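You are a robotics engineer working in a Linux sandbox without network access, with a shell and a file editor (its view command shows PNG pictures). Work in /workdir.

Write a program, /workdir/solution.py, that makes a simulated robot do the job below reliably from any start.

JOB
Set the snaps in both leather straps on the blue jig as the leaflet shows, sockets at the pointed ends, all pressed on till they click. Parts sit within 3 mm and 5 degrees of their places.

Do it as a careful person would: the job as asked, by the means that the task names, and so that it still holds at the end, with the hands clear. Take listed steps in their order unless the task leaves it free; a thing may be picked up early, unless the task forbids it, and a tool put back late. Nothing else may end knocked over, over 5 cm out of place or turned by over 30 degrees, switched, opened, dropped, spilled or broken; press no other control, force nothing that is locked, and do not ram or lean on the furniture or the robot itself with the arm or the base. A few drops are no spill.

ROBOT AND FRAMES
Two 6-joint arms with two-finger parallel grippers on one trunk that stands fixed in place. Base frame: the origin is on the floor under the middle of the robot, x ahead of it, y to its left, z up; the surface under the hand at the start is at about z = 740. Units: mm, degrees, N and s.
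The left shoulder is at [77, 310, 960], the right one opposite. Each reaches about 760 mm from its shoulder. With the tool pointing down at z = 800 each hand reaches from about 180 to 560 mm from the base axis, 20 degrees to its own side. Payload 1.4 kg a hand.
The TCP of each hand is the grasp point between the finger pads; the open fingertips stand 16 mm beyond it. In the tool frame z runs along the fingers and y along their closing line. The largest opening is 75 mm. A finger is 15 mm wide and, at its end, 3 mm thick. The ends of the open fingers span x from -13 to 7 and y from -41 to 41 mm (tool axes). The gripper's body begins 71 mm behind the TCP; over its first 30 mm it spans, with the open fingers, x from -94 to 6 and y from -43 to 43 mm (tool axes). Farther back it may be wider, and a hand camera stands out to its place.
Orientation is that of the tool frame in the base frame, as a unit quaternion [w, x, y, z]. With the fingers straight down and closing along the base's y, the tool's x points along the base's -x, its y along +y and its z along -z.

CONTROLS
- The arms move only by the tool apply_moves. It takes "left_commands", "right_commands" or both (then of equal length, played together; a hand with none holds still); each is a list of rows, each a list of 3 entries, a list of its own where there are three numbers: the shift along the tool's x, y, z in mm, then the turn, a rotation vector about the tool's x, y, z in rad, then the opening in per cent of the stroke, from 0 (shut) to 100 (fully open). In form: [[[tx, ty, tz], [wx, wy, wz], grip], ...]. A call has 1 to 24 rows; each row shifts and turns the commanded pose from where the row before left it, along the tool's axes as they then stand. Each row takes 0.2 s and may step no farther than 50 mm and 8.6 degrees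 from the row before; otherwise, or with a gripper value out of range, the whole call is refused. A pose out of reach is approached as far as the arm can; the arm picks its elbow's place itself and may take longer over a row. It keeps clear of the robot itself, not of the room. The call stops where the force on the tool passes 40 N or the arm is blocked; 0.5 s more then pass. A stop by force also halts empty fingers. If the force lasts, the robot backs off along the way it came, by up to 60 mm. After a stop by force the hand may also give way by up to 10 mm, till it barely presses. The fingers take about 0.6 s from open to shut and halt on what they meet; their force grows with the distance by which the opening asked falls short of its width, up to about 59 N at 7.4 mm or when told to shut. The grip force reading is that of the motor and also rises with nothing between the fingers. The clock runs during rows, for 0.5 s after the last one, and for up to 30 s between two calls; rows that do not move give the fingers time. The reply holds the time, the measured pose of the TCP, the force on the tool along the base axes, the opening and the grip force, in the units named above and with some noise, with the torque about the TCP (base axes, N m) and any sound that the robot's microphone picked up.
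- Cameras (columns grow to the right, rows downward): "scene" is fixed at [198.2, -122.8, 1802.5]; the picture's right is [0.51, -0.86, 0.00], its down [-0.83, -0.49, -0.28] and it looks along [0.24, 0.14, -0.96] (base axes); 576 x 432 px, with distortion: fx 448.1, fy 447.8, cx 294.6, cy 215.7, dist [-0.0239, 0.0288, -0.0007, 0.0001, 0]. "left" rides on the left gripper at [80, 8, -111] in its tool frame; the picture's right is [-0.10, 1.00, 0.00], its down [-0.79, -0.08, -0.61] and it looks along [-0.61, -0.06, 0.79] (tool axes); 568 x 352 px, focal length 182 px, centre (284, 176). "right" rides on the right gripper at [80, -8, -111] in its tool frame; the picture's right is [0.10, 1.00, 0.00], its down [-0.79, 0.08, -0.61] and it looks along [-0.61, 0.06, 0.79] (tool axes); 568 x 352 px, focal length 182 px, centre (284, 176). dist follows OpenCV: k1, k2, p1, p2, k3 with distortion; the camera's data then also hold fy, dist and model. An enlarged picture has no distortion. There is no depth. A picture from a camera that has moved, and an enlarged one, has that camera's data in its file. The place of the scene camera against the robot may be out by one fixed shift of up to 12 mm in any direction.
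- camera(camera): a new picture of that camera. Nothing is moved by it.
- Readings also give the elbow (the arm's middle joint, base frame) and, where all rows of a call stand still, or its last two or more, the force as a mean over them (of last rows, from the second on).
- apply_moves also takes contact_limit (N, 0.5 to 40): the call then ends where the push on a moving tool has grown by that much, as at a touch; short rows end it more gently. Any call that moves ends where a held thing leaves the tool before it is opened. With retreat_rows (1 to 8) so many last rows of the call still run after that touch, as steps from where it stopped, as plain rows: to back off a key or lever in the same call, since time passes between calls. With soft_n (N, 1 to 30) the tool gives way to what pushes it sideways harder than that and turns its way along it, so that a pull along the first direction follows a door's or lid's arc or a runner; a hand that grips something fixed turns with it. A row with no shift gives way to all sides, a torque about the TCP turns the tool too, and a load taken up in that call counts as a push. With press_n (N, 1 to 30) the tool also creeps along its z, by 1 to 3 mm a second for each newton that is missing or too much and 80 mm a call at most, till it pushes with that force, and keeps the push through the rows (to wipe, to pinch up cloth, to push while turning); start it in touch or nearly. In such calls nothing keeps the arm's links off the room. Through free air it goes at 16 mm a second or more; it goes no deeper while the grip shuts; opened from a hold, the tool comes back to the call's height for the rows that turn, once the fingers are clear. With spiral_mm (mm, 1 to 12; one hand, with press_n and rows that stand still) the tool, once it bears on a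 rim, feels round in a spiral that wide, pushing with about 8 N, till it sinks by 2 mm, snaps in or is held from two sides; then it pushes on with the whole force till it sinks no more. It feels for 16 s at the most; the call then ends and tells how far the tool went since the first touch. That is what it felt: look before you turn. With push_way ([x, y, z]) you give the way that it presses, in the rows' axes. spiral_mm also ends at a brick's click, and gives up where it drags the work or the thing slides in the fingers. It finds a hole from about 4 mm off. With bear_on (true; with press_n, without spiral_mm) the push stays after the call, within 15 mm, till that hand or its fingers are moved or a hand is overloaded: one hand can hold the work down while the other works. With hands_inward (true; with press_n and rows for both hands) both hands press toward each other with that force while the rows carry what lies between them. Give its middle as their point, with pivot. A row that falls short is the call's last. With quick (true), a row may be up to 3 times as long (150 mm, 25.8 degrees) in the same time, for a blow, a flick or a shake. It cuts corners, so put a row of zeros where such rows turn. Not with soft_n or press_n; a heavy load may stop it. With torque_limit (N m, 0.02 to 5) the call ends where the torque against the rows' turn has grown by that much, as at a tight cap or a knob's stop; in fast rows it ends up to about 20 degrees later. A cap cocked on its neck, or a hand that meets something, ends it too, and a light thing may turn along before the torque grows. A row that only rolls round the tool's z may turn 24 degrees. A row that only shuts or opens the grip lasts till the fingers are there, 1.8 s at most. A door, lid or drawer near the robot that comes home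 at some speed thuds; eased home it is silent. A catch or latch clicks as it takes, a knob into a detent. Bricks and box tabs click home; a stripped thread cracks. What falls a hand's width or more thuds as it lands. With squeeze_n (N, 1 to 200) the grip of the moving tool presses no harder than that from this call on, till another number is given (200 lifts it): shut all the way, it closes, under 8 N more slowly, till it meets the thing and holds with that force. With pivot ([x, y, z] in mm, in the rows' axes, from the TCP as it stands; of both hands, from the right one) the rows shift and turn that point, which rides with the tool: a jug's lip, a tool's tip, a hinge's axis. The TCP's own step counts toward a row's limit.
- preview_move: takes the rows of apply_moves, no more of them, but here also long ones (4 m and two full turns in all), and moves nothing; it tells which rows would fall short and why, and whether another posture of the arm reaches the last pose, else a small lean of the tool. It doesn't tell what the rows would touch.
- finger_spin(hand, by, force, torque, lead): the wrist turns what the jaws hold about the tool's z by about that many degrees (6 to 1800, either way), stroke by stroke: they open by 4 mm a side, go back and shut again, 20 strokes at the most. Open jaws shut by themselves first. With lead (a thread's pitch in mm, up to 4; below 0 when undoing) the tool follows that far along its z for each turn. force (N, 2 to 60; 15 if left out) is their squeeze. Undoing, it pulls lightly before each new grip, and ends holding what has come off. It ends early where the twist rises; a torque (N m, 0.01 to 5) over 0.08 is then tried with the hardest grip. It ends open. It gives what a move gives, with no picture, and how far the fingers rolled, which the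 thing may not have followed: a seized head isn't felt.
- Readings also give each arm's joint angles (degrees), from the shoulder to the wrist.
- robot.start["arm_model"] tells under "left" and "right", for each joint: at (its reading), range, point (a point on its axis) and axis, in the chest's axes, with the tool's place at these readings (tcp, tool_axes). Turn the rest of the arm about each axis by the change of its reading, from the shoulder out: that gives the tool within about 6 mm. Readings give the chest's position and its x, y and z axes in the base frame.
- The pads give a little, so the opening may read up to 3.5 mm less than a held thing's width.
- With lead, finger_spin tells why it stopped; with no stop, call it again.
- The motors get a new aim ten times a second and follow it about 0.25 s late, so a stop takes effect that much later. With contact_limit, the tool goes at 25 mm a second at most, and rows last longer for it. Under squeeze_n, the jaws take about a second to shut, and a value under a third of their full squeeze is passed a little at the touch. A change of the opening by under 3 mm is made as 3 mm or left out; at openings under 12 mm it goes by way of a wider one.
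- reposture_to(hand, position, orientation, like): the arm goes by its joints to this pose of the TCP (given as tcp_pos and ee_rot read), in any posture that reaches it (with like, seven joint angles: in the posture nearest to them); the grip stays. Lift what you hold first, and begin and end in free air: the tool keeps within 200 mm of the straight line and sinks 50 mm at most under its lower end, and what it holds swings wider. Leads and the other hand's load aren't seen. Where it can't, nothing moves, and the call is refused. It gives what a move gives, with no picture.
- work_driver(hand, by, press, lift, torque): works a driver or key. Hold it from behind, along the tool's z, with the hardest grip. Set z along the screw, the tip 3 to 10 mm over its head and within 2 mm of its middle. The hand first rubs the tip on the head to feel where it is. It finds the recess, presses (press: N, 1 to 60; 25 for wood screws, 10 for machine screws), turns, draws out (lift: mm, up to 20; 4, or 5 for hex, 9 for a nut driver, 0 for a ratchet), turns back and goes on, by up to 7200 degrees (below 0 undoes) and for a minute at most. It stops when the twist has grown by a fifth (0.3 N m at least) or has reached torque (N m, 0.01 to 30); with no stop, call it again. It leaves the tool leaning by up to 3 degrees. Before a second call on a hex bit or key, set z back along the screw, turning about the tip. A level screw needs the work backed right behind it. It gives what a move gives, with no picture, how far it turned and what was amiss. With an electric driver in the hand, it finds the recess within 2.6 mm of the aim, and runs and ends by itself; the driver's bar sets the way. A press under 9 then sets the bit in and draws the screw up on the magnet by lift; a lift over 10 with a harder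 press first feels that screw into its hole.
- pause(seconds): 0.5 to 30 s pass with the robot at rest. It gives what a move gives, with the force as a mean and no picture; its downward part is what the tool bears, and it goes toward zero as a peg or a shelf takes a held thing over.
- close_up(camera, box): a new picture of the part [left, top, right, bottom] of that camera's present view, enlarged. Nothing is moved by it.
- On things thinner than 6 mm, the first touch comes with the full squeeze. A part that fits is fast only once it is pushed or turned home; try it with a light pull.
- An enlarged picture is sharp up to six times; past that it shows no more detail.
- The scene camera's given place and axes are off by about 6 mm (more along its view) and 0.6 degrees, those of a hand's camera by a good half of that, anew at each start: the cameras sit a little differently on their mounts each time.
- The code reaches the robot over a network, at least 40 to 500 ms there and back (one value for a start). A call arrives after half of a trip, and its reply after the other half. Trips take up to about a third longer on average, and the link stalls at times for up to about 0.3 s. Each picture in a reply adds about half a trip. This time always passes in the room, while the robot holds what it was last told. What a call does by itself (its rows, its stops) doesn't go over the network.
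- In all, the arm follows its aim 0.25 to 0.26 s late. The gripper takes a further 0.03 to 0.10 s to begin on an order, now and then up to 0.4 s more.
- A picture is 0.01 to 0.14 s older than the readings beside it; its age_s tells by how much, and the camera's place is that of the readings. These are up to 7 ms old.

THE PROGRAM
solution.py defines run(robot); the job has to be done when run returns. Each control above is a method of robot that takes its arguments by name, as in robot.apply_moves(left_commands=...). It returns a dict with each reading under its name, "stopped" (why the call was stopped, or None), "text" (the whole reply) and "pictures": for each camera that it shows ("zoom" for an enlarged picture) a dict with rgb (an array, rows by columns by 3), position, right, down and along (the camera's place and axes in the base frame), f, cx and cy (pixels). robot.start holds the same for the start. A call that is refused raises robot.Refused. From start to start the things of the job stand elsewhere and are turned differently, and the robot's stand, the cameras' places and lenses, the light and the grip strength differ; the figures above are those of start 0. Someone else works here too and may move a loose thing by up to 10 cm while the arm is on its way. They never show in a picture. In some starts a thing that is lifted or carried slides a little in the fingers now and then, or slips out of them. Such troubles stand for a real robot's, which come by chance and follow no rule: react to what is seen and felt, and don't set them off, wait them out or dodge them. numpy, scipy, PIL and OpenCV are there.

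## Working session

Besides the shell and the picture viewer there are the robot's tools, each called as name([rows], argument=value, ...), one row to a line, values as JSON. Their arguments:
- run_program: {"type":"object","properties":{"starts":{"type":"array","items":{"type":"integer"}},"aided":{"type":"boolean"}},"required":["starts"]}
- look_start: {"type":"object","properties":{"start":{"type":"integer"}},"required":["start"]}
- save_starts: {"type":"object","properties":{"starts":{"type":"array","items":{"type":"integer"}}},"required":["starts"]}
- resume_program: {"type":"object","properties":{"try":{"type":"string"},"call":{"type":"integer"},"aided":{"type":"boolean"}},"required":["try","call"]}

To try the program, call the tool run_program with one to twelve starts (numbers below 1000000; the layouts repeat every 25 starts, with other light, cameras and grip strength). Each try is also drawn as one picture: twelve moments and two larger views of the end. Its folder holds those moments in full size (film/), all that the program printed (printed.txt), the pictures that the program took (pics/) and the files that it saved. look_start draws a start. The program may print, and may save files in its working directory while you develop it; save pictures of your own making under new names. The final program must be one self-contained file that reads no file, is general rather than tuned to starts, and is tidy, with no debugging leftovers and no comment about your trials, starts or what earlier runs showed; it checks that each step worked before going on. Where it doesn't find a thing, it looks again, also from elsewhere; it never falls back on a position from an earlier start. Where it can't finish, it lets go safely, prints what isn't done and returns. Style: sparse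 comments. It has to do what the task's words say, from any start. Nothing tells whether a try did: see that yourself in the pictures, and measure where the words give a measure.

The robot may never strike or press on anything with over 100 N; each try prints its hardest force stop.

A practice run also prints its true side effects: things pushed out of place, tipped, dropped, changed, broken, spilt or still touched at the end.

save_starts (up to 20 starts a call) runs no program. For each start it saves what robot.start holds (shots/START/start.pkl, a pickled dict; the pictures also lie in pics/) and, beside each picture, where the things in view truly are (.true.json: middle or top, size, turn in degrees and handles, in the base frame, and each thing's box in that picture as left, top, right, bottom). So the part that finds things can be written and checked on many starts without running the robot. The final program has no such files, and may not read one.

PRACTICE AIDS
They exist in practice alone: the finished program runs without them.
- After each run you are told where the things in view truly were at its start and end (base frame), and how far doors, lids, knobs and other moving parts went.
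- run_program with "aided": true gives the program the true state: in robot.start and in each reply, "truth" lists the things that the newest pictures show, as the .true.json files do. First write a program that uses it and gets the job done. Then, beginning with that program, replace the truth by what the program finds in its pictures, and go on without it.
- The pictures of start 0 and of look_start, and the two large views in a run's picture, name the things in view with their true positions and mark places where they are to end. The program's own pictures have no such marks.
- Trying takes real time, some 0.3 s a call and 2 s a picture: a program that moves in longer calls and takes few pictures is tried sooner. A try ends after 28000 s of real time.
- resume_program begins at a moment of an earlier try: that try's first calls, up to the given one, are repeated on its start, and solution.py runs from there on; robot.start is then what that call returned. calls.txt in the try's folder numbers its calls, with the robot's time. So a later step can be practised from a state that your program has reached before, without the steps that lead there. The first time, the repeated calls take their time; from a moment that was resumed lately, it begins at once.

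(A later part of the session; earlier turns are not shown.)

```bash
cd /workdir && ls && wc -l src/*.py dev/*.py && cat mk.sh && cat src/a_geometry.py src/b_vision.py
```

```text
__pycache__
dev
mk.sh
mont.py
pics
runs
shots
solution.py
src
start0
tmp
   174 src/a_geometry.py
   219 src/b_vision.py
   134 src/c_things.py
    86 src/d_belief.py
   215 src/e_arm.py
   148 src/f_scene.py
   127 src/g_job.py
   197 src/h_parts.py
   202 src/i_straps.py
    18 src/j_run.py
    35 dev/arm0.py
    41 dev/arm1.py
    97 dev/hooks.py
    25 dev/id.py
    35 dev/id2.py
    43 dev/id3.py
    42 dev/kin.py
    55 dev/lib.py
     4 dev/quiet.py
    26 dev/replay.py
     6 dev/show.py
    20 dev/t.py
    24 dev/t2.py
    17 dev/t3.py
    81 dev/vis0.py
  2071 total
#!/bin/sh
cd /workdir; cat src/*.py dev/hooks.py ${1:-dev/t.py} > solution.py; python3 -m py_compile solution.py && python3 -m pyflakes solution.py 2>/dev/null | head
"""Sets the snaps in two leather straps on the blue jig, guided by the hand cameras."""
import re
from collections import namedtuple
from itertools import islice, product

import cv2
import numpy as np
from numpy.linalg import norm
from scipy.linalg import block_diag
from scipy.optimize import least_squares
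from scipy.spatial.transform import Rotation

UP = np.array([0., 0., 1.])


class Trouble(Exception):
    """The job cannot go on."""


class Setback(Trouble):
    """A step has not worked and may be tried again."""


# ---------------------------------------------------------------- geometry

def vec(*v):
    return np.array(v, float)


def unit(v):
    return np.asarray(v, float) / (norm(v, axis=-1, keepdims=True) + 1e-12)


def spin(w):
    return cv2.Rodrigues(np.asarray(w, float))[0]


def unspin(R):
    return Rotation.from_matrix(R).as_rotvec()


def about(axis, deg):
    c, s = np.cos(np.radians(deg)), np.sin(np.radians(deg))
    i, j = (axis + 1) % 3, (axis + 2) % 3
    R = np.eye(3)
    R[i, i], R[i, j], R[j, i], R[j, j] = c, -s, s, c
    return R


def wrap(deg):
    return (deg + 180) % 360 - 180


def bearing(v):
    return np.degrees(np.arctan2(v[1], v[0]))


def heading(deg):
    return about(2, deg)[:, 0]


def cross_matrix(v):
    return np.array([[0, -v[2], v[1]], [v[2], 0, -v[0]], [-v[1], v[0], 0]])


def carried(lever):
    """Turns a twist about one point into the twist about a point that lies lever away."""
    return np.block([[np.eye(3), -cross_matrix(lever)], [np.zeros((3, 3)), np.eye(3)]])


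def attitude(toward, lean, cant=0.):
    """Fingers down, leaning toward a bearing; cant tips their closing line."""
    return about(2, toward) @ about(0, cant) @ about(1, -lean) @ np.diag([-1., 1., -1.])


class Pose:
    def __init__(self, p=(0, 0, 0), R=np.eye(3)):
        self.p, self.R = np.array(p, float), R

    def __call__(self, X):
        return np.asarray(X, float) @ self.R.T + self.p

    def __mul__(self, other):
        return Pose(self(other.p), self.R @ other.R)

    def __add__(self, shift):
        return Pose(self.p + shift, self.R)

    @property
    def inv(self):
        return Pose(-self.p @ self.R, self.R.T)

    @property
    def yaw(self):
        return bearing(self.R[:, 0])

    def nudged(self, twist):
        return Pose(self.p + twist[:3], spin(twist[3:]) @ self.R)

    def twist_to(self, other):
        return np.r_[other.p - self.p, unspin(other.R @ self.R.T)]


def flat(p, yaw):
    return Pose(p, about(2, yaw))


class Linkage:
    """One arm's kinematics. Joints: yaw, shoulder, elbow, pitch, swing, roll, in degrees."""
    SKEW = 13.8
    MOTORS = [0, 1, 3, 4, 5, 6]
    # The front upper edge (x, z) of the robot's body, and balls on the hand that the robot keeps clear of it.
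    BODY = vec(143, 857)
    BALLS = vec([0, 0, 16, 40], [0, 0, -30, 52], [-44, 45, -80, 48], [-44, -45, -80, 48], [-94, 0, -75, 60], [100, 0, -115, 18], [-44, 0, -166, 46])

    def __init__(self, model, chest):
        point, axis = np.array(model['point']) + chest, np.array(model['axis'])
        self.base = vec(*point[0][:2], point[1][2])
        self.offset = norm((point[1] - point[0])[:2])
        wrist = point[5] + axis[5] * ((point[6] - point[5]) @ axis[5])
        self.upper, self.fore = norm(point[3] - point[1]), norm(point[4] - point[3])
        self.link = norm(wrist - point[4])
        self.wrist = np.array(model['tool_axes']) @ (wrist - model['tcp'] - chest)
        q = self.joints(Pose(model['tcp'] + chest, np.transpose(model['tool_axes'])))
        self.signs = np.sign([a @ b for a, (_, b) in zip(axis[self.MOTORS], self.chain(q)[1])])
        self.zero = q - self.signs * np.array(model['at'])[self.MOTORS]

    def angles(self, readings):
        return self.zero + self.signs * np.array(readings)[self.MOTORS]

    def chain(self, q):
        R, p, joints = about(2, q[0]), self.base, [(self.base, UP)]
        p = p + R[:, 0] * self.offset
        for angle, length in zip(q[1:4], (self.upper, self.fore, self.link)):
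            joints.append((p, R[:, 1]))
            R = R @ about(1, angle)
            p = p + R[:, 2] * length
        joints.append((p, -R[:, 0]))
        R = R @ about(0, -q[4])
        joints.append((p, R[:, 2]))
        R = R @ about(2, q[5])
        return Pose(p - R @ self.wrist, R), joints

    def pose(self, q):
        return self.chain(q)[0]

    def jacobian(self, q):
        tool, joints = self.chain(q)
        return np.array([np.r_[cross_matrix(a) @ (tool.p - p), a] for p, a in joints]).T

    def solve(self, tool):
        """The joints for a pose, and how much farther the arm could stretch."""
        w = tool(self.wrist) - self.base
        out = unit([w[0], w[1], 0])
        side, z = vec(-out[1], out[0], 0), tool.R[:, 2]
        d = unit(z - side * (z @ side))
        k = w - d * self.link - out * self.offset
        r, h = k @ out, k[2]
        span = np.hypot(r, h)
        bend = np.arccos(np.clip((span ** 2 - self.upper ** 2 - self.fore ** 2) / (2 * self.upper * self.fore), -1, 1))
        shoulder = np.arctan2(r, h) - np.arctan2(self.fore * np.sin(bend), self.upper + self.fore * np.cos(bend))
        pitch = np.arctan2(d @ out, d[2]) % (2 * np.pi) - shoulder - bend
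        x = cross_matrix(side) @ d
        roll = np.arctan2(tool.R[:, 0] @ cross_matrix(z) @ x, tool.R[:, 0] @ x)
        return np.degrees([np.arctan2(w[1], w[0]), shoulder, bend, pitch, np.arcsin(z @ side), roll]), self.upper + self.fore - 2.5 - span

    def joints(self, tool):
        return self.solve(tool)[0]

    def room(self, tool):
        """Least distance from a limit, in mm or in degrees; negative when out of reach."""
        q, stretch = self.solve(tool)
        gap = norm(np.maximum(tool(self.BALLS[:, :3])[:, ::2] - self.BODY, 0), axis=1) - self.BALLS[:, 3]
        return min(stretch, gap.min() - 8, 155 - q[2], 85 - abs(q[3] - self.SKEW), 85 - abs(q[4]), 116 - abs(q[5]))


# ---------------------------------------------------------------- pictures

class Picture:
    def __init__(self, shot, pose, screens):
        self.rgb = cv2.GaussianBlur(shot['rgb'].astype(np.float32), (0, 0), .7)
        self.f, self.centre, self.pose = shot['f'], vec(shot['cx'], shot['cy']) - .5, pose
        self.free = np.zeros(self.rgb.shape[:2], np.uint8)
        self.free[3:-3, 3:-3] = 1
        self.free = self.without(screens)

    def pixel(self, X):
        d = self.pose.inv(X)
        return self.centre + self.f * d[..., :2] / np.maximum(d[..., 2:], 5.)

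    def ray(self, uv):
        return self.pose.R @ vec(*(uv - self.centre) / self.f, 1)

    def scale(self, X):
        return self.f / max(self.pose.inv(X)[2], 5.)

    def without(self, screens):
        """Mask of what is left in view behind convex bodies, each given by its corners."""
        free = self.free.copy()
        for corners in screens:
            depth = self.pose.inv(corners)[:, 2] - 10
            ahead = depth > 0
            cuts = [a + (b - a) * s / (s - t) for a, s in zip(corners[ahead], depth[ahead]) for b, t in zip(corners[~ahead], depth[~ahead])]
            if ahead.any():
                outline = cv2.convexHull(np.round(self.pixel(np.vstack([corners[ahead], *cuts]))).astype(np.int32))
                cv2.fillConvexPoly(free, outline, 0)
                cv2.polylines(free, [outline], True, 0, 3)
        return free

    def project(self, pose, edges):
        """Visible side of a thing's edges: points, pixels, outward directions in the picture, looks."""
        edges = edges[edges[:, 13] * np.sum(edges[:, 6:9] * unit(pose.inv(self.pose.p) - edges[:, :3]), 1) >= edges[:, 14]]
        X = pose(edges[:, :3])
        uv = self.pixel(X)
        along, out = (self.pixel(X + .2 * edges[:, i:i + 3] @ pose.R.T) - uv for i in (3, 6))
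        across = unit(along[:, ::-1] * [-1, 1])
        return X, uv, across * np.sign(np.sum(across * out, 1))[:, None], edges[:, 9:13]


def sample(image, uv, how=cv2.INTER_LINEAR):
    grid = uv.reshape(len(uv), -1, 2).astype(np.float32)
    return cv2.remap(image, grid, None, how).reshape(uv.shape[:-1] + image.shape[2:])


def edge_rows(X, along, out, step=(0, 0, 0), thread=False, side=0, margin=0.):
    """Points of an edge or a thread with direction, outward normal and colour step; side says which way they must face."""
    return np.column_stack([np.broadcast_to(c, (len(X), n)) for c, n in
                            ((X, 3), (along, 3), (out, 3), (step, 3), (thread, 1), (side, 1), (margin, 1))])


def circle(centre, radius, count=32, **options):
    out = np.array([heading(a) for a in (np.arange(count) + .5) * 360 / count])
    return edge_rows(centre + radius * out, np.cross(UP, out), out, **options)


def segment(a, b, **options):
    count = int(norm(b - a) / 4) + 1
    X = a + np.outer((np.arange(count) + .5) / count, b - a)
    return edge_rows(X, unit(b - a), np.cross(unit(b - a), UP), **options)


def polygon(outline, z, **options):
    return np.vstack([segment(vec(*a, z), vec(*b, z), **options) for a, b in zip(outline, np.roll(outline, -1, 0))])


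def rectangle(x0, x1, y0, y1):
    return np.array([[x0, y0], [x1, y0], [x1, y1], [x0, y1]], float)


def solid(outline, low, high):
    return np.array([[*p, z] for p in outline for z in (low, high)])


def peaks(profile):
    """For the inner samples of each row: whether it is a peak, and where between the samples that lies."""
    before, here, after = profile[:, :-2], profile[:, 1:-1], profile[:, 2:]
    return (here >= after) & (here > before), np.clip((before - after) / (2 * (before - 2 * here + after) - 1e-9), -1, 1)


def nearest_edges(picture, uv, across, looks, reach):
    """How far across each expected edge the picture shows one, and how clearly: told by colour, placed by brightness."""
    k = np.arange(-reach - 2.5, reach + 2.6, .5)
    line = uv[:, None] + k[:, None] * across[:, None]
    colour = sum(sample(picture.rgb, line + j * across[:, None, ::-1] * [-1, 1]) for j in (-1, 0, 1)) / 3
    level, step, thread = np.log(colour + 25), looks[:, :3], looks[:, 3:] > 0
    change = np.where(thread[..., None], level[:, 3:-3] - (level[:, :-6] + level[:, 6:]) / 2, level[:, 4:-2] - level[:, 2:-4])
    slope = np.where(step.any(1)[:, None], np.einsum('ijk,ik->ij', change, step), norm(change, axis=2) / 1.7)
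    rows, k, strength = np.arange(len(uv)), k[4:-4], slope[:, 1:-1]
    merit = peaks(slope)[0] * (np.minimum(strength, .07) + .1 * strength) * np.exp(-.5 * (k / reach) ** 2)
    best = merit.argmax(1)
    clear = np.clip(strength[rows, best] / .045, 0, 1) * (merit[rows, best] > 0)
    rise = colour[:, 4:-2] ** 1.5 - colour[:, 2:-4] ** 1.5
    sharp = np.where(thread, slope, np.hypot(rise @ [.45, .9, .15], rise[..., 0] - rise[..., 2]))
    peak, finer = peaks(sharp)
    near = peak * sharp[:, 1:-1] * np.maximum(1 - ((k - k[best, None]) / 2) ** 2, 0)
    best = near.argmax(1)
    return k[best] + .5 * finer[rows, best], clear * (near[rows, best] > 0)


# Share is the part of the edges that agree among those that fix the least certain direction; bulk is that among all.
Fit = namedtuple('Fit', 'pose doubt share bulk')


def fit_edges(picture, edges, expected, doubt, screens=(), start=None, slack=0.):
    """The pose that lays a thing's edges on the picture's."""
    free, prior, pose = picture.without(screens), np.linalg.inv(doubt), start or expected
    grain = max(1., (picture.f / 180) ** .5)
    reach = None
    for _ in range(12):
        X, uv, across, looks = picture.project(pose, edges)
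        local = picture.pose.inv(X)
        keep = (sample(free, uv, cv2.INTER_NEAREST) > 0) & (local[:, 2] > 40)
        if keep.sum() < 15:
            return Fit(expected, doubt, 0., 0.)
        X, uv, across, looks, local = X[keep], uv[keep], across[keep], looks[keep], local[keep]
        m = np.c_[across, -np.sum(across * local[:, :2], 1) / local[:, 2]] * picture.f / local[:, 2:] @ picture.pose.R.T
        J = np.c_[m, np.cross(X - pose.p, m)]
        if reach is None:
            spread = slack * picture.scale(pose.p) or 2.5 * np.sqrt(np.sum(J @ doubt * J, 1).mean())
            reach = np.clip(spread, 3 * grain, 12 * grain)
        gap, clear = nearest_edges(picture, uv, across, looks, reach)
        back, shift, weight = pose.twist_to(expected), np.zeros(6), 4 / grain ** 2 / (1 + len(X) / 60)
        for width in (reach, reach / 2, reach / 4):
            w = weight * clear / (1 + ((gap - J @ shift) / width) ** 2)
            known = J.T * w @ J + prior
            shift = np.linalg.solve(known, J.T @ (w * gap) + prior @ back)
        pose, moved = pose.nudged(shift), abs(J @ shift).mean()
        if reach <= 2 * grain and moved < .1:
            break
        reach = max(2 * grain, reach * (.85 if moved > reach / 6 else .55))
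    agree = (abs(gap - J @ shift) < .8 * grain) & (clear > .4)
    ways = unit(np.c_[J[:, :2], (J[:, 5] - np.cross(X.mean(0) - pose.p, m)[:, 2]) / 60])
    share = np.linalg.eigvals(np.linalg.solve(ways.T @ ways + np.eye(3), ways[agree].T @ ways[agree] + np.eye(3) / 2)).real.min()
    return Fit(pose, np.linalg.inv(known), share, agree.mean())


def match_shape(picture, edges, pose, reach, screens=()):
    """Where in the picture, within reach mm, a small thing's edges fit best, and how well."""
    _, uv, across, _ = picture.project(pose, edges)
    free = picture.without(screens)
    keep = sample(free, uv, cv2.INTER_NEAREST) > 0
    if keep.sum() < 25:
        return None, 0.
    uv, across = uv[keep], across[keep]
    span = int(reach * picture.scale(pose.p)) + 2
    low = np.floor(uv.min(0)).astype(int) - 2
    size = np.ceil(uv.max(0)).astype(int) + 3 - low
    window = np.stack(np.meshgrid(*(np.arange(a - span, a + n + span) for a, n in zip(low, size))), -1)
    rgb = sample(picture.rgb, window)
    gv, gu = np.gradient(np.log(rgb + 25), axis=(0, 1))
    power = np.sum(gu ** 2 + gv ** 2, 2)
    seen = sample(free, window, cv2.INTER_NEAREST) / (cv2.dilate(power, np.ones((3, 3))) + .003)
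    slant = np.dstack([np.sum(gu ** 2 - gv ** 2, 2) * seen, np.sum(2 * gu * gv, 2) * seen]).astype(np.float32)
    pattern, corner = np.zeros((size[1], size[0], 2), np.float32), np.floor(uv).astype(int)
    for d in ((0, 0), (0, 1), (1, 0), (1, 1)):
        share = np.prod(1 - abs(corner + d - uv), 1)[:, None]
        np.add.at(pattern, tuple((corner + d - low).T[::-1]),
                  share * np.c_[across[:, 0] ** 2 - across[:, 1] ** 2, 2 * across.prod(1)])
    score = cv2.matchTemplate(slant, pattern, cv2.TM_CCORR) / len(uv)
    score = cv2.GaussianBlur(score, (0, 0), .6)
    v, u = np.add(np.unravel_index(score[1:-1, 1:-1].argmax(), np.subtract(score.shape, 2)), 1)
    finer = [np.clip((a - c) / (2 * (a - 2 * b + c) - 1e-9), -1, 1) for a, b, c in (score[v, u - 1:u + 2], score[v - 1:v + 2, u])]
    return picture.pixel(pose.p) + [u - span, v - span] + finer, score[v, u]


def colour_classes(rgb, seen):
    """Masks of the job's colours in a view from above, with the table taken as grey."""
    level = np.log(rgb + 8)
    tint = level[..., ::2] - level[..., 1:2]
    dull = seen & (norm(tint, axis=2) < .17)
    r, b = np.moveaxis(tint - (np.median(tint[dull], 0) if dull.any() else 0), 2, 0)
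    light = np.where(seen, level.mean(2), 0)
    neutral, tan = np.hypot(r, b) < .16, r > .13 - .56 * b
    dark = cv2.morphologyEx(light, cv2.MORPH_CLOSE, np.ones((17, 17))) - light > .33
    classes = dict(blue=(b - r > .37) & (b > .13), red=(r > .2) & (b > -.13), wood=(b < -.22) & ~tan,
                   brown=tan & (b < -.15) & (r > .25), black=neutral & dark, table=neutral & ~dark)
    return {name: (mask & seen).astype(np.float32) for name, mask in classes.items()}


def sweep(picture, shape, level, around, radius, screens=()):
    """Places of a flat thing's colours within radius of a point, best first."""
    cell, half = 3, 52
    ticks = np.arange(-radius // cell - half, radius // cell + half + 1) * cell
    grid = np.dstack([*np.meshgrid(around[0] + ticks, around[1] + ticks), np.full((len(ticks),) * 2, level)])
    uv = picture.pixel(grid)
    seen = (sample(picture.without(screens), uv, cv2.INTER_NEAREST) > 0) & (picture.pose.inv(grid)[..., 2] > 40)
    classes = colour_classes(sample(picture.rgb, uv), seen)
    scores, yaws = [], range(0, 360, 6)
    for yaw in yaws:
        score = 0
        for name, outline, inside, beside in shape.paint:
            body = np.zeros((2 * half + 1,) * 2, np.float32)
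            cv2.fillPoly(body, [np.round(outline @ about(2, yaw)[:2, :2].T / cell + half).astype(np.int32)], 1)
            pattern = inside * body + beside * (cv2.dilate(body, np.ones((9, 9))) - body)
            score = score + cv2.matchTemplate(classes[name], pattern, cv2.TM_CCORR)
        scores.append(score * cell ** 2 / cv2.contourArea(shape.outline.astype(np.float32)))
    places = grid[half:-half, half:-half]
    best, turn = np.max(scores, 0) * (places[..., 0] < shape.farthest), np.argmax(scores, 0)
    while best.max() > .2:
        at = np.unravel_index(best.argmax(), best.shape)
        yield flat(places[at], yaws[turn[at]])
        best[norm(places - places[at], axis=2) < 110] = 0


def dark_tip(picture, X):
    """Middle of the topmost 7 square mm of the dark finger that ends near X."""
    scale = picture.scale(X)
    low = np.maximum(picture.pixel(X) - 10 * scale, 0).astype(int)
    patch = picture.rgb[low[1]:low[1] + int(24 * scale), low[0]:low[0] + int(20 * scale)].mean(2).astype(np.uint8)
    dark = cv2.threshold(patch, 0, 1, cv2.THRESH_BINARY_INV | cv2.THRESH_OTSU)[1]
    labels = cv2.connectedComponents(dark)[1]
    v, u = np.nonzero(labels == np.bincount(labels.ravel(), dark.ravel()).argmax())
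    return low + np.c_[u, v][:int(7 * scale ** 2)].mean(0)
```

```bash
cd /workdir && cat src/c_things.py src/d_belief.py
```

```text
# ---------------------------------------------------------------- the things of the job

TABLE = 740.
HOLES = (-85, -43, 43, 85)
ROWS = {'brass': 24, 'nickel': -30}
POCKET_DEPTH, PEDESTAL, RAILS, LEATHER, STRAP_TOP = 3.6, 8., 14., 3.5, 3.8
GLARE = 1.003  # bright metal looks that much larger than it is
WARM, BRIGHT = vec(1, 0, -1), vec(1, 1, 1) / 3


class Slab:
    """A flat thing; its frame lies in its top face. Its blocks are boxes that the hands keep clear of."""

    def __init__(self, name, outline, height, colour, step, farthest):
        self.name, self.outline, self.height, self.farthest = name, outline, height, farthest
        self.edges = np.vstack([polygon(outline, 0, step=step, side=-1), polygon(outline, -height, step=step, side=1)])
        if height > 5:
            self.edges = np.vstack([self.edges, polygon(outline, 0, step=-BRIGHT, side=1, margin=.25)])
        self.corners = solid(outline, -height, 0)
        self.blocks = [(self.corners.min(0), self.corners.max(0))]
        self.paint = [(colour, outline, 1, -1), ('table', outline, -.7, 0)]


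def jig_shape():
    shape = Slab('jig', rectangle(-135, 135, -59, 59), 15.8, 'blue', WARM, 680)
    rim = shape.edges[(shape.edges[:, 7] < .5) | (shape.edges[:, 2] < 0)]
    fence = [segment(vec(-135 * way, y, z), vec(135 * way, y, z), step=-WARM, side=side)
             for way, y in ((1, 53.5), (-1, 59.1)) for z, side in ((5.5, -1), (0, 1))]
    pockets = [circle(vec(x, y, 0), 10.6, 24, step=BRIGHT, side=-1, margin=.1) for x in HOLES for y in ROWS.values()]
    shape.edges = np.vstack([rim, *fence, *pockets])
    shape.paint.append(('red', rectangle(-135, 135, 53, 59), 4, 2))
    shape.blocks += [((-135, 53, 0), (135, 59, 6.6))] + [((-88, y - 3, 0), (88, y + 3, 11)) for y in ROWS.values()]
    return shape


def board_shape():
    shape = Slab('board', rectangle(-105, 105, -55, 55), 12., 'wood', -WARM, 720)
    shape.blocks.append(((-86, -37, 0), (86, 37, 22)))
    return shape


def strap_shape(colour):
    outline = vec([-125.5, -3], [-110, -16], [108, -16], [108, 16], [-110, 16], [-125.5, 3])
    shape = Slab(colour + ' strap', outline, LEATHER, colour, -WARM if colour == 'brown' else BRIGHT, 880)
    seams = [segment(vec(-100, y, 0), vec(100, y, 0), step=BRIGHT, thread=True) for y in (-13.2, 13.2)]
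    holes = [circle(vec(x, 0, 0), 2.9, 12) for x in HOLES]
    ends = shape.edges[abs(shape.edges[:, 7]) < .95]
    shape.edges = np.vstack([shape.edges if colour == 'brown' else ends, *seams, *holes])
    return shape


class Turned:
    """A turned part, from its profile (radius, height) up the outside and in to the axis; its frame lies in its foot."""

    def __init__(self, name, profile):
        self.name, self.profile = name, vec(*profile)
        self.radius, self.height = self.profile.max(0)
        self.rings = np.vstack([circle(z * UP, r, int(12 + 4 * r)) for r, z in profile if r])
        self.corners = np.vstack([self.rings[::4, :3]])

    def edges(self, eye):
        """The rings and upright outlines that can be seen from a point in the part's frame."""
        side = unit(np.cross(UP, eye))
        walls = [edge_rows(s * r * side + np.outer(np.arange(z + .3, top, .6), UP), UP, s * side)
                 for (r, z), (above, top) in zip(self.profile, self.profile[1:]) if r == above and top > z + 1 for s in (-1, 1)]
        rows = np.vstack([self.rings, *walls])
        sight = rows[:, None, :3] + np.arange(.4, 16, .4)[:, None] * unit(eye)
        section = np.c_[norm(sight[..., :2], axis=2).ravel(), sight[..., 2].ravel()]
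        body = np.zeros((200, 300), np.uint8)
        cv2.fillPoly(body, [np.round(np.vstack([[0, 0], self.profile]) * 10).astype(np.int32)], 1)
        blocked = sample(cv2.erode(body, np.ones((3, 3))), section.reshape(len(rows), -1, 2) * 10, cv2.INTER_NEAREST)
        return rows[~blocked.any(1)]


JIG = jig_shape()
BOARD = board_shape()
STRAPS = {'brass': strap_shape('brown'), 'nickel': strap_shape('black')}
# The rails, their crossbar and the leaflet's stand, from the brown strap as it lies on them.
RACK = [((-74, -24.5, -18), (-62, 86, -3.5)), ((54, -24.5, -18), (66, 86, -3.5)), ((-68, 16, -18), (60, 46, -11)),
        ((-300, 90, -18), (300, 300, 40)), ((-300, 110, 40), (300, 300, 300))]
CAP = Turned('cap', [(8.6, 0), (10, 1.15), (10, 2.95), (9.25, 3.85), (7.75, 3.85), (7.4, 3.3), (2.25, 3.3), (2.25, 13), (1.2, 14), (0, 14)])
SOCKET = Turned('socket', [(9.5, 0), (9.5, 4.9), (8.45, 6.2), (6.85, 6.2), (6.1, 5.4), (6.1, 1.5), (2.5, 1.5), (2.5, 0)])
STUD = Turned('stud', [(9.5, 0), (9.5, 1.4), (8.9, 2), (5, 2), (5, 4.8), (5.7, 6.2), (4.7, 8), (2.5, 8), (2.5, 0)])
POST = Turned('post', [(2.25, 0), (2.25, 5.8), (1.2, 6.8), (0, 6.8)])


def gripper(opening):
    """Convex bodies that together cover the fingers and the palm, in the tool frame."""
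    tip = [(7, -.3, 16.5), (7, 3.3, 16.5), (-6, -.3, 16.5), (-6, 3.3, 16.5), (7, -.3, -14), (7, 10.5, -14), (-28, -.3, -14)]
    root = [(7, -.3, -12), (7, 10, -12), (-26, -.3, -12), (7, -.3, -68), (7, 26, -55), (7, 26, -68), (-94, -.3, -72)]
    fingers = [(vec(*body) + [0, opening / 2, 0]) * [1, side, 1] for body in (tip, root) for side in (-1, 1)]
    return fingers + [solid(rectangle(-94, 8, -45, 45), -120, -63)]


def skin(opening):
    """Points all over the hand, with its camera and its motor, in the tool frame."""
    z = np.arange(-70, 17, 4.3)
    back = np.interp(z, (-70, -14, 16), (-94, -28, -5))
    thick = np.interp(z, (-58, -14, 16), (26, 10.5, 3))
    fingers = [(x, side * (opening / 2 + t), z) for z, b, t in zip(z, back, thick)
               for x in np.linspace(b, 7, int((7 - b) / 14) + 2) for side in (-1, 1)]
    palm = [(x, y, -71) for x in np.linspace(-94, 6, 8) for y in (-43, -20, 0, 20, 43)]
    return np.vstack([fingers, palm, solid(rectangle(-135, -94, -35, 35), -190, -110), solid(rectangle(65, 100, -25, 25), -130, -100)])


def clearance(X, obstacles):
    """Least distance of points from boxes, each given by a frame and two corners; negative inside one."""
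    least = np.inf
    for frame, low, high in obstacles:
        Y = frame.inv(X)
        beyond = np.maximum(low - Y, Y - high)
        least = min(least, (norm(np.maximum(beyond, 0), axis=1) + np.minimum(beyond.max(1), 0)).min())
    return least


class Thing:
    """Something that lies on the table, rests on another thing or rides in a hand."""

    def __init__(self, shape, pose, base=None, metal=None):
        self.shape, self.metal, self.name = shape, metal, f'{metal} {shape.name}' if metal else shape.name
        self.put(pose, base)

    def put(self, pose, base=None):
        self.base, self.local, self.astray = base, base.pose.inv * pose if base else pose, False

    @property
    def pose(self):
        return self.base.pose * self.local if self.base else self.local

    @property
    def corners(self):
        return self.pose(self.shape.corners)


# ---------------------------------------------------------------- where the hands truly are

def spread(mm, deg):
    return np.diag(np.r_[np.broadcast_to(mm, 3), np.radians(np.broadcast_to(deg, 3))] ** 2)


class Belief:
    """Kalman filter over the landmarks' poses and each arm's errors: joint offsets, tool offset, a local remainder."""
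    LOCAL = spread(2.5, .5)
    RESTING = spread((0, 0, .3), (.04, .04, 0))
    ADRIFT = spread((100, 100, 0), (0, 0, 45))

    def __init__(self):
        self.x, self.P = np.zeros(0), np.zeros((0, 0))
        self.index, self.origin, self.posture = {}, {}, {}

    def enter(self, key, *doubts):
        start = len(self.x)
        self.P = block_diag(self.P, *doubts)
        self.x = np.r_[self.x, np.zeros(len(self.P) - start)]
        self.index[key] = np.arange(start, len(self.x))

    def add_arm(self, arm):
        self.enter(arm, np.diag(np.radians([.7, 1, 1.5, 2.5, 2.5, 2.5]) ** 2), spread(4, .5), self.LOCAL)
        self.posture[arm] = np.zeros(6)

    def add_landmark(self, thing):
        self.enter(thing, self.RESTING + self.ADRIFT)
        self.origin[thing] = thing.pose

    def forget(self, thing):
        self.origin.pop(thing, None)
        self.index.pop(thing, None)

    def nearness(self, arm, q):
        return np.exp(-norm(q - self.posture[arm]) / 30)

    def true_tool(self, arm, read):
        joints, offset, local = self.x[self.index[arm]].reshape(3, 6)
        q = arm.linkage.joints(read)
        tool = arm.linkage.pose(q + np.degrees(joints)) * arm.linkage.pose(q).inv * read * Pose().nudged(offset)
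        return tool.nudged(local * self.nearness(arm, q))

    def reading_for(self, arm, tool):
        read = tool
        for _ in range(3):
            read = read.nudged(self.true_tool(arm, read).twist_to(tool))
        return read

    def age(self, arm):
        """Lets the local remainder fade with the way that the arm has gone since the last look."""
        q, i = arm.joints, self.index[arm][12:]
        keep = min(self.nearness(arm, q), .99)
        self.x[i] *= keep
        self.P[i] *= keep
        self.P[:, i] *= keep
        self.P[np.ix_(i, i)] += (1 - keep ** 2) * self.LOCAL
        self.posture[arm] = q

    def sensitivity(self, arm, thing):
        tool, A = arm.pose, np.zeros((6, len(self.x)))
        errors = np.c_[arm.linkage.jacobian(self.posture[arm]), block_diag(tool.R, tool.R), np.eye(6)]
        A[:, self.index[arm]] = -carried(thing.pose.p - tool.p) @ errors
        if thing in self.index:
            A[:, self.index[thing]] = np.eye(6)
        return A

    def doubt(self, arm, thing):
        A = self.sensitivity(arm, thing)
        return A @ self.P @ A.T

    def unsettle(self, thing):
        self.P[np.ix_(self.index[thing], self.index[thing])] += self.ADRIFT

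    def learn(self, arm, thing, seen, doubt):
        """Takes over a landmark's pose as fitted in this arm's picture."""
        before, relative = self.doubt(arm, thing), arm.pose.inv * seen
        gain = self.P @ self.sensitivity(arm, thing).T @ np.linalg.inv(before)
        for _ in range(4):
            self.x += gain @ thing.pose.twist_to(arm.pose * relative)
            for landmark, origin in self.origin.items():
                landmark.put(origin.nudged(self.x[self.index[landmark]]))
        self.P -= gain @ (before - doubt) @ gain.T
        self.P = (self.P + self.P.T) / 2
```

```bash
cd /workdir && cat src/e_arm.py src/f_scene.py
```

```text
# ---------------------------------------------------------------- one arm

def camera_pose(shot):
    return Pose(shot['position'], Rotation.from_matrix(np.c_[shot['right'], shot['down'], shot['along']]).as_matrix())


class Arm:
    """Keeps three poses apart: aim (commanded), read (from the motors) and pose (where the tool truly is)."""
    STIFFNESS = vec(80, 80, 80, 10, 10, 10) * 1000
    FRICTION = vec(.3, 1., .55, .45, .45, .4)
    SCATTER = vec(.09, .18, .24, .18, .13, .12)
    STROKE = 75.

    def __init__(self, robot, hand, belief):
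        self.robot, self.hand, self.belief = robot, hand, belief
        self.side = 1 if hand == 'left' else -1
        self.linkage = Linkage(robot.start['arm_model'][hand], vec(*robot.start['chest position']))
        self.clicks = 0
        self.note(robot.start)
        self.aim, self.grip, self.load = self.read, self.STROKE, None
        shot = robot.start['pictures'][hand]
        self.mount = self.read_mount = self.read.inv * camera_pose(shot)
        self.friction = self.FRICTION
        self.view = vec(*shot['rgb'].shape[1::-1]), vec(shot['cx'], shot['cy']), shot['f']
        belief.add_arm(self)

    def note(self, reply):
        w, x, y, z = reply[self.hand + '_ee_rot']
        self.read = Pose(reply[self.hand + '_tcp_pos'], Rotation.from_quat([x, y, z, w]).as_matrix())
        self.opening, self.angles = reply[self.hand + '_gripper_width'], self.linkage.angles(reply[self.hand + '_joint angles'])
        self.listen(reply)

    def listen(self, reply):
        self.clicks += bool(re.search('heard:.*(snap|click)', reply['text']))

    @property
    def pose(self):
        return self.belief.true_tool(self, self.read)

    @property
    def joints(self):
        return self.linkage.joints(self.read)

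    @property
    def corners(self):
        return [self.pose(body) for body in gripper(self.opening)]

    def joints_for(self, pose):
        return self.linkage.joints(self.belief.reading_for(self, pose))

    def room(self, pose):
        return self.linkage.room(self.belief.reading_for(self, pose))

    def outward(self, X):
        return bearing(X - self.linkage.base)

    def distance(self, X):
        return norm((X - self.linkage.base)[:2])

    def drawn_in(self, aim, margin=1.):
        """The pose, brought toward the shoulder as far as it takes to reach it."""
        for _ in range(200):
            if self.linkage.solve(aim)[1] > margin:
                break
            aim = aim + unit(vec(*(self.linkage.base - aim.p)[:2], 0))
        return aim

    def send(self, aims, **options):
        """Runs through these commanded poses; False if the arm stopped on the way."""
        rows, at = [], self.aim
        for aim in aims:
            way = at.twist_to(aim)
            count = int(max(norm(way[:3]) / 49, np.degrees(norm(way[3:])) / 8.5)) + 1
            for _ in range(count):
                rows.append([*(way.reshape(2, 3) / count @ at.R).tolist(), self.grip / self.STROKE * 100])
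                at = at.nudged(way / count)
        for i in range(0, len(rows), 24):
            reply = self.robot.apply_moves(**{self.hand + '_commands': rows[i:i + 24]}, **options)
            self.note(reply)
            stopped = reply['stopped'] or 'out of reach' in reply['text']
            if stopped:
                break
        self.aim = self.read if stopped else at
        if self.load and (self.opening < 1.2 or 'left the tool' in str(stopped)):
            lost, self.load = self.load, None
            lost.put(lost.pose)
            lost.astray = True
            raise Setback(f'the {lost.name} has slipped out')
        return not stopped

    def set_grip(self, opening, **options):
        self.grip = float(np.clip(opening, 0, self.STROKE))
        self.send([self.aim], **options)

    def route(self, start, goal):
        a, b = self.linkage.joints(start), self.linkage.joints(goal)
        count = int(max(abs(b - a).max() / 6, norm(goal.p - start.p) / 35)) + 1
        poses = [self.linkage.pose(a + (b - a) * k / count) for k in range(1, count)]
        floor = min(start.p[2], goal.p[2])
        return [self.drawn_in(p + max(floor - p.p[2], 0) * UP) for p in poses] + [goal]

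    def travel(self, goal):
        """Goes through free air, by its joints."""
        goal = self.drawn_in(self.belief.reading_for(self, goal))
        for _ in range(3):
            if self.send(self.route(self.aim, goal)):
                return
        raise Trouble(f'the {self.hand} arm does not get through')

    def nudge(self, turn, free=True, pace=.7):
        """Turns the joints: the command leads each past its friction, then falls back so that it rests."""
        start, turn = self.angles, turn * (abs(turn) > .04)
        lead, count = np.sign(turn) * self.friction, min(int(abs(turn[:3]).max() / pace) + 2, 12)
        steps = [start + lead * min(k / 2, 1) + turn * min(k / count, 1) for k in range(1, count + 3)]
        steps += [start + turn + lead * share for share in (.5, 0, 0)]
        if self.send([self.drawn_in(self.linkage.pose(q), -1.5) for q in steps]) and free:
            miss = np.clip(self.angles - self.linkage.joints(self.aim), -2 * self.SCATTER, 2 * self.SCATTER)
            self.aim = self.linkage.pose(self.angles - miss / 2)
            self.friction = np.clip(self.friction - .15 * miss * np.sign(turn), .5 * self.FRICTION, 1.6 * self.FRICTION)

    def shift(self, way, **options):
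        self.nudge(self.linkage.joints(self.drawn_in(self.read + way)) - self.joints, **options)

    def rise(self, height):
        """Goes up until the TCP is this high."""
        if height > self.pose.p[2] + 4:
            self.shift((height - self.pose.p[2]) * UP, pace=1.5)

    def leverage(self, q, point):
        """Twist of a point in the tool's frame for a degree of each joint."""
        return np.radians(carried(self.linkage.pose(q).R @ point) @ self.linkage.jacobian(q))

    @property
    def tip(self):
        return self.load.local.p if self.load else vec(0, 0, 16)

    def settle(self, goal, mm, deg=2.5, slack=0., ease=1., tries=20):
        """Works the soft joints onto a pose, moving no more of them than needed; slack is allowed along the shoulder's arc.

        Tells how many nudges it took.
        """
        target, axes = self.joints_for(goal), (goal * self.load.local).R if self.load else np.eye(3)
        effect = block_diag(axes.T, axes.T) @ self.leverage(target, self.tip)
        arc = effect[:, 1] / effect[2, 1]
        effect = np.linalg.solve(np.linalg.cholesky(spread(mm, deg) + slack ** 2 * np.outer(arc, arc)), effect)
        noise = (norm(effect, axis=0) * self.SCATTER) ** 2
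        for done in range(tries):
            miss = effect @ (target - self.joints)
            if norm(miss) < (1 + done / 15 if done else ease):
                return done
            plans = []
            for chosen in product((0, 1), repeat=6):
                turn = np.linalg.pinv(effect * chosen) @ miss
                left = norm(miss - effect @ turn)
                plans.append(((left > .75, left ** 2 + .15 * noise @ chosen), turn))
            self.nudge(min(plans, key=lambda plan: plan[0])[1])
        return tries

    def over(self, goal, height):
        """The pose from which the shoulder alone lets the tool down onto the goal."""
        q = self.joints_for(goal)
        back = q + np.eye(6)[1] * height / self.leverage(q, self.tip)[2, 1]
        return self.belief.true_tool(self, self.linkage.pose(back))

    def dip(self, depth):
        """Sinks by the shoulder alone, which adds no scatter to the side; it bears lightly on what it meets."""
        self.nudge(-np.eye(6)[1] * depth / self.leverage(self.joints, self.tip)[2, 1], free=False, pace=.4)

    def push(self, rest, way, forces):
        """Winds up the joints from these angles so that the tip pushes one way with one force after another."""
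        wind = np.degrees(np.degrees(self.leverage(rest, self.tip)[:3]).T @ way / self.STIFFNESS)
        self.send([self.linkage.pose(rest + wind * force) for force in forces])

    def relax(self):
        for _ in range(2):
            self.send([self.aim.nudged(self.aim.twist_to(self.read) / 2), self.read])

    def picture(self, zoom=1., at=None):
        if zoom == 1:
            reply = self.robot.camera(camera=self.hand)
        else:
            (size, centre, f), d = self.view, (self.pose * self.mount).inv(at)
            middle = np.clip(centre + f * d[:2] / max(d[2], 5), size / zoom / 2, size - size / zoom / 2)
            box = np.r_[middle - size / zoom / 2, middle + size / zoom / 2]
            reply = self.robot.close_up(camera=self.hand, box=box.round(1).tolist())
        self.listen(reply)
        shot = reply['pictures'][self.hand if zoom == 1 else 'zoom']
        self.read = camera_pose(shot) * self.read_mount.inv
        self.angles = self.joints
        return Picture(shot, self.pose * self.mount, self.corners)

    def calibrate(self):
        """Finds where the camera sits against the fingers, from their tips at two openings over bare table."""
        marks = []
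        for opening in (self.STROKE, 35):
            self.set_grip(opening)
            picture = self.picture(4., self.pose([5, 0, 14]))
            picture.pose = self.mount
            for side in (-1, 1):
                tip = vec(5.3, side * (self.opening / 2 + 1.73), 15.5)
                marks.append((picture, tip, dark_tip(picture, tip)))

        def misfit(twist):
            for picture, _, _ in marks:
                picture.pose = self.mount.nudged(twist)
            gaps = [(picture.pixel(tip) - uv) / .3 for picture, tip, uv in marks]
            return np.r_[np.ravel(gaps), twist / [3, 3, 3, .006, .006, .006]]

        fit = least_squares(misfit, np.zeros(6), x_scale=[1, 1, 1, .005, .005, .005])
        if abs(fit.fun).max() < 4:
            self.mount = self.mount.nudged(fit.x)
            return True
        return False


# ---------------------------------------------------------------- what is where

class Scene:
    def __init__(self, robot):
        self.belief = Belief()
        self.arms = [Arm(robot, hand, self.belief) for hand in ('left', 'right')]
        self.jig, self.rack, self.boards, self.parts, self.straps = None, None, [], [], {}

    @property
    def landmarks(self):
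        return list(self.belief.origin)

    @property
    def loose(self):
        return [*self.parts, *self.straps.values()]

    def obstacles(self, but=None):
        boxes = [(thing.pose, *block) for thing in self.landmarks if thing is not but for block in thing.shape.blocks]
        return boxes + [(self.rack, *block) for block in RACK if self.rack]

    def screens(self, thing, pose=None):
        """Bodies that may hide some of a thing's edges."""
        pose = pose or thing.pose
        return [(pose * other.local)(other.shape.corners) if other.base is thing else other.corners
                for other in self.loose if other is not thing and other.pose.p[2] + other.shape.corners[:, 2].max() > pose.p[2] + .5]

    def fit(self, arm, picture, thing, start=None):
        doubt = self.belief.doubt(arm, thing)
        return fit_edges(picture, thing.shape.edges, thing.pose, doubt, self.screens(thing, start), start, 2 if start else 0)

    def search(self, arm, picture, thing, radius, count):
        """Fits of a flat thing wherever its colours show within radius of its expected place."""
        shape, expected = thing.shape, thing.pose
        reverse = flat((shape.outline[:, 0].min() + shape.outline[:, 0].max(), 0, 0), 180)
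        for guess in islice(sweep(picture, shape, expected.p[2], expected.p, radius), count):
            doubt = self.belief.doubt(arm, Thing(shape, guess)) + Belief.RESTING + Belief.ADRIFT
            fits = [fit_edges(picture, shape.edges, start, doubt, self.screens(thing, start), slack=8)
                    for start in (guess, guess * reverse) if shape is not BOARD or abs(wrap(start.yaw - expected.yaw)) <= 90]
            yield max(fits, key=lambda fit: fit.share)

    def adopt(self, arm, picture, thing, fit):
        self.belief.learn(arm, thing, fit.pose, fit.doubt)
        picture.pose = arm.pose * arm.mount

    def register(self, arm, picture, thing, care):
        """Fits a landmark: 'seek' also looks for it elsewhere, 'track' trusts that it is in place, 'aside' takes a clear fit only."""
        fit = self.fit(arm, picture, thing)
        if care == 'seek' and fit.share < .7:
            for found in self.search(arm, picture, thing, 130, 2):
                if found.share > max(fit.share + .1, .55):
                    way = thing.pose.twist_to(found.pose)
                    if way @ np.linalg.solve(self.belief.doubt(arm, thing), way) > 60:
                        self.belief.unsettle(thing)
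                    fit = self.fit(arm, picture, thing, found.pose)
                    break
        if fit.share < (.7 if care == 'aside' else .45) and not (care == 'track' and fit.bulk > .65):
            return False
        self.adopt(arm, picture, thing, fit)
        return True

    def look(self, arm, needed=None, care='track'):
        """A wide picture, by which the arm finds its true pose against the landmarks in view; None if the needed one is not there."""
        picture = arm.picture()
        self.belief.age(arm)
        picture.pose = arm.pose * arm.mount
        if needed and not self.register(arm, picture, needed, care):
            return None
        for rank, thing in enumerate(sorted(self.landmarks, key=lambda thing: norm(thing.pose.p - arm.pose.p))):
            if thing is not needed and thing.shape.height > 5 and (rank == 0 or norm((thing.pose.p - arm.pose.p)[:2]) < 220):
                self.register(arm, picture, thing, 'seek' if rank == 0 and not needed else 'aside')
        return picture

    def discover(self, arm, picture, shape, around, radius, least=.7):
        """Landmarks of this shape that the picture shows and that are not yet known."""
        for found in self.search(arm, picture, Thing(shape, Pose(around)), radius, 3):
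            if found.share > least and all(norm(found.pose.p - known.pose.p) > 105 for known in self.landmarks if known.shape is shape):
                thing = Thing(shape, flat((*found.pose.p[:2], around[2]), found.pose.yaw))
                self.belief.add_landmark(thing)
                self.adopt(arm, picture, thing, self.fit(arm, picture, thing, found.pose))
                yield thing

    def close_up(self, arm, X):
        return arm.picture(np.clip(norm(X - (arm.pose * arm.mount).p) / 36, 1.5, 6), X + 4 * UP)

    def match(self, picture, part, pose, reach):
        others = [other.corners for other in self.loose if other is not part and other.pose.p[2] > pose.p[2] + 5]
        return match_shape(picture, part.shape.edges(pose.inv(picture.pose.p)), pose, reach, others)

    def spot(self, picture, part, reach=4., level=None):
        """Where a part's foot is, if it stands at this level; None if it is not near its expected place."""
        uv, score = self.match(picture, part, part.pose, reach)
        if score < .15:
            return None
        ray = picture.ray(uv)
        return picture.pose.p + ray * ((level or part.pose.p[2]) - picture.pose.p[2]) / ray[2]

    def update(self, picture, part, **options):
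        """Brings a part's place up to date, on its base or in the fingers."""
        foot = self.spot(picture, part, **options)
        if foot is None:
            raise Setback(f'the {part.name} is not where it was')
        part.put(Pose(foot, part.pose.R), part.base)

    def measure(self, picture, part, depth, tilt):
        """Also finds a part's distance and tilt, given how doubtful they are: the distance is told by its size."""
        before = part.pose
        self.update(picture, part, reach=9)
        sight = unit(part.pose.p - picture.pose.p)
        slide = norm(np.cross(before.p - part.pose.p, sight))
        edges = part.shape.edges(part.pose.inv(picture.pose.p))
        edges[:, :3] *= GLARE
        if slide > 1.2:
            depths = np.arange(-12, 12.1, 1.5)
            start = before.p + np.cross(sight, np.cross(part.pose.p - before.p, sight))
            scores = np.array([match_shape(picture, edges, Pose(start + d * sight, before.R), 1)[1] for d in depths])
            weights = np.maximum(scores - .8 * scores.max(), 0) + 1e-9
            part.put(Pose(start + sight * (weights @ depths) / weights.sum(), before.R), part.base)
        across = picture.pose.R[:, 0]
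        doubt = spread(.3, .2) + block_diag(np.outer(sight, sight) * (depth + slide) ** 2, np.outer(across, across) * np.radians(tilt + slide) ** 2)
        fit = fit_edges(picture, edges, part.pose, doubt, slack=.6)
        if fit.bulk > .6:
            part.put(fit.pose, part.base)
        return slide

    def fit_held(self, arm, picture):
        """Brings a strap's place in the fingers up to date."""
        strap, doubt = arm.load, spread((1.5, .6, .6), (1, 1.2, .6))
        carry = carried(strap.pose.p - arm.pose([0, 0, 14])) @ block_diag(strap.pose.R, strap.pose.R)
        fit = fit_edges(picture, strap.shape.edges, strap.pose, carry @ doubt @ carry.T)
        if fit.share > .3:
            strap.put(fit.pose, arm)
        return fit.share > .3

    def stock(self, arm, board):
        """How yellow a board's parts are, and which of them stands where on it."""
        picture = arm.picture(2., board.pose.p + PEDESTAL * UP)
        layouts = []
        for way in (1, -1):
            places = [(shape, board.pose * Pose((way * x, way * y, PEDESTAL)))
                      for x, top in zip((-75, -25, 25, 75), (SOCKET, STUD) * 2) for shape, y in ((CAP, -26), (top, 26))]
            score = sum(match_shape(picture, shape.edges(place.inv(picture.pose.p)), place, 1.5)[1] for shape, place in places)
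            layouts.append((score, places))
        places = max(layouts, key=lambda layout: layout[0])[1]
        on_parts = picture.free > picture.without([place(shape.corners) for shape, place in places])
        level = np.log(picture.rgb[on_parts] + 8)
        return np.median(level[:, 1] - level[:, 2]), [Thing(shape, place, board) for shape, place in places]
```

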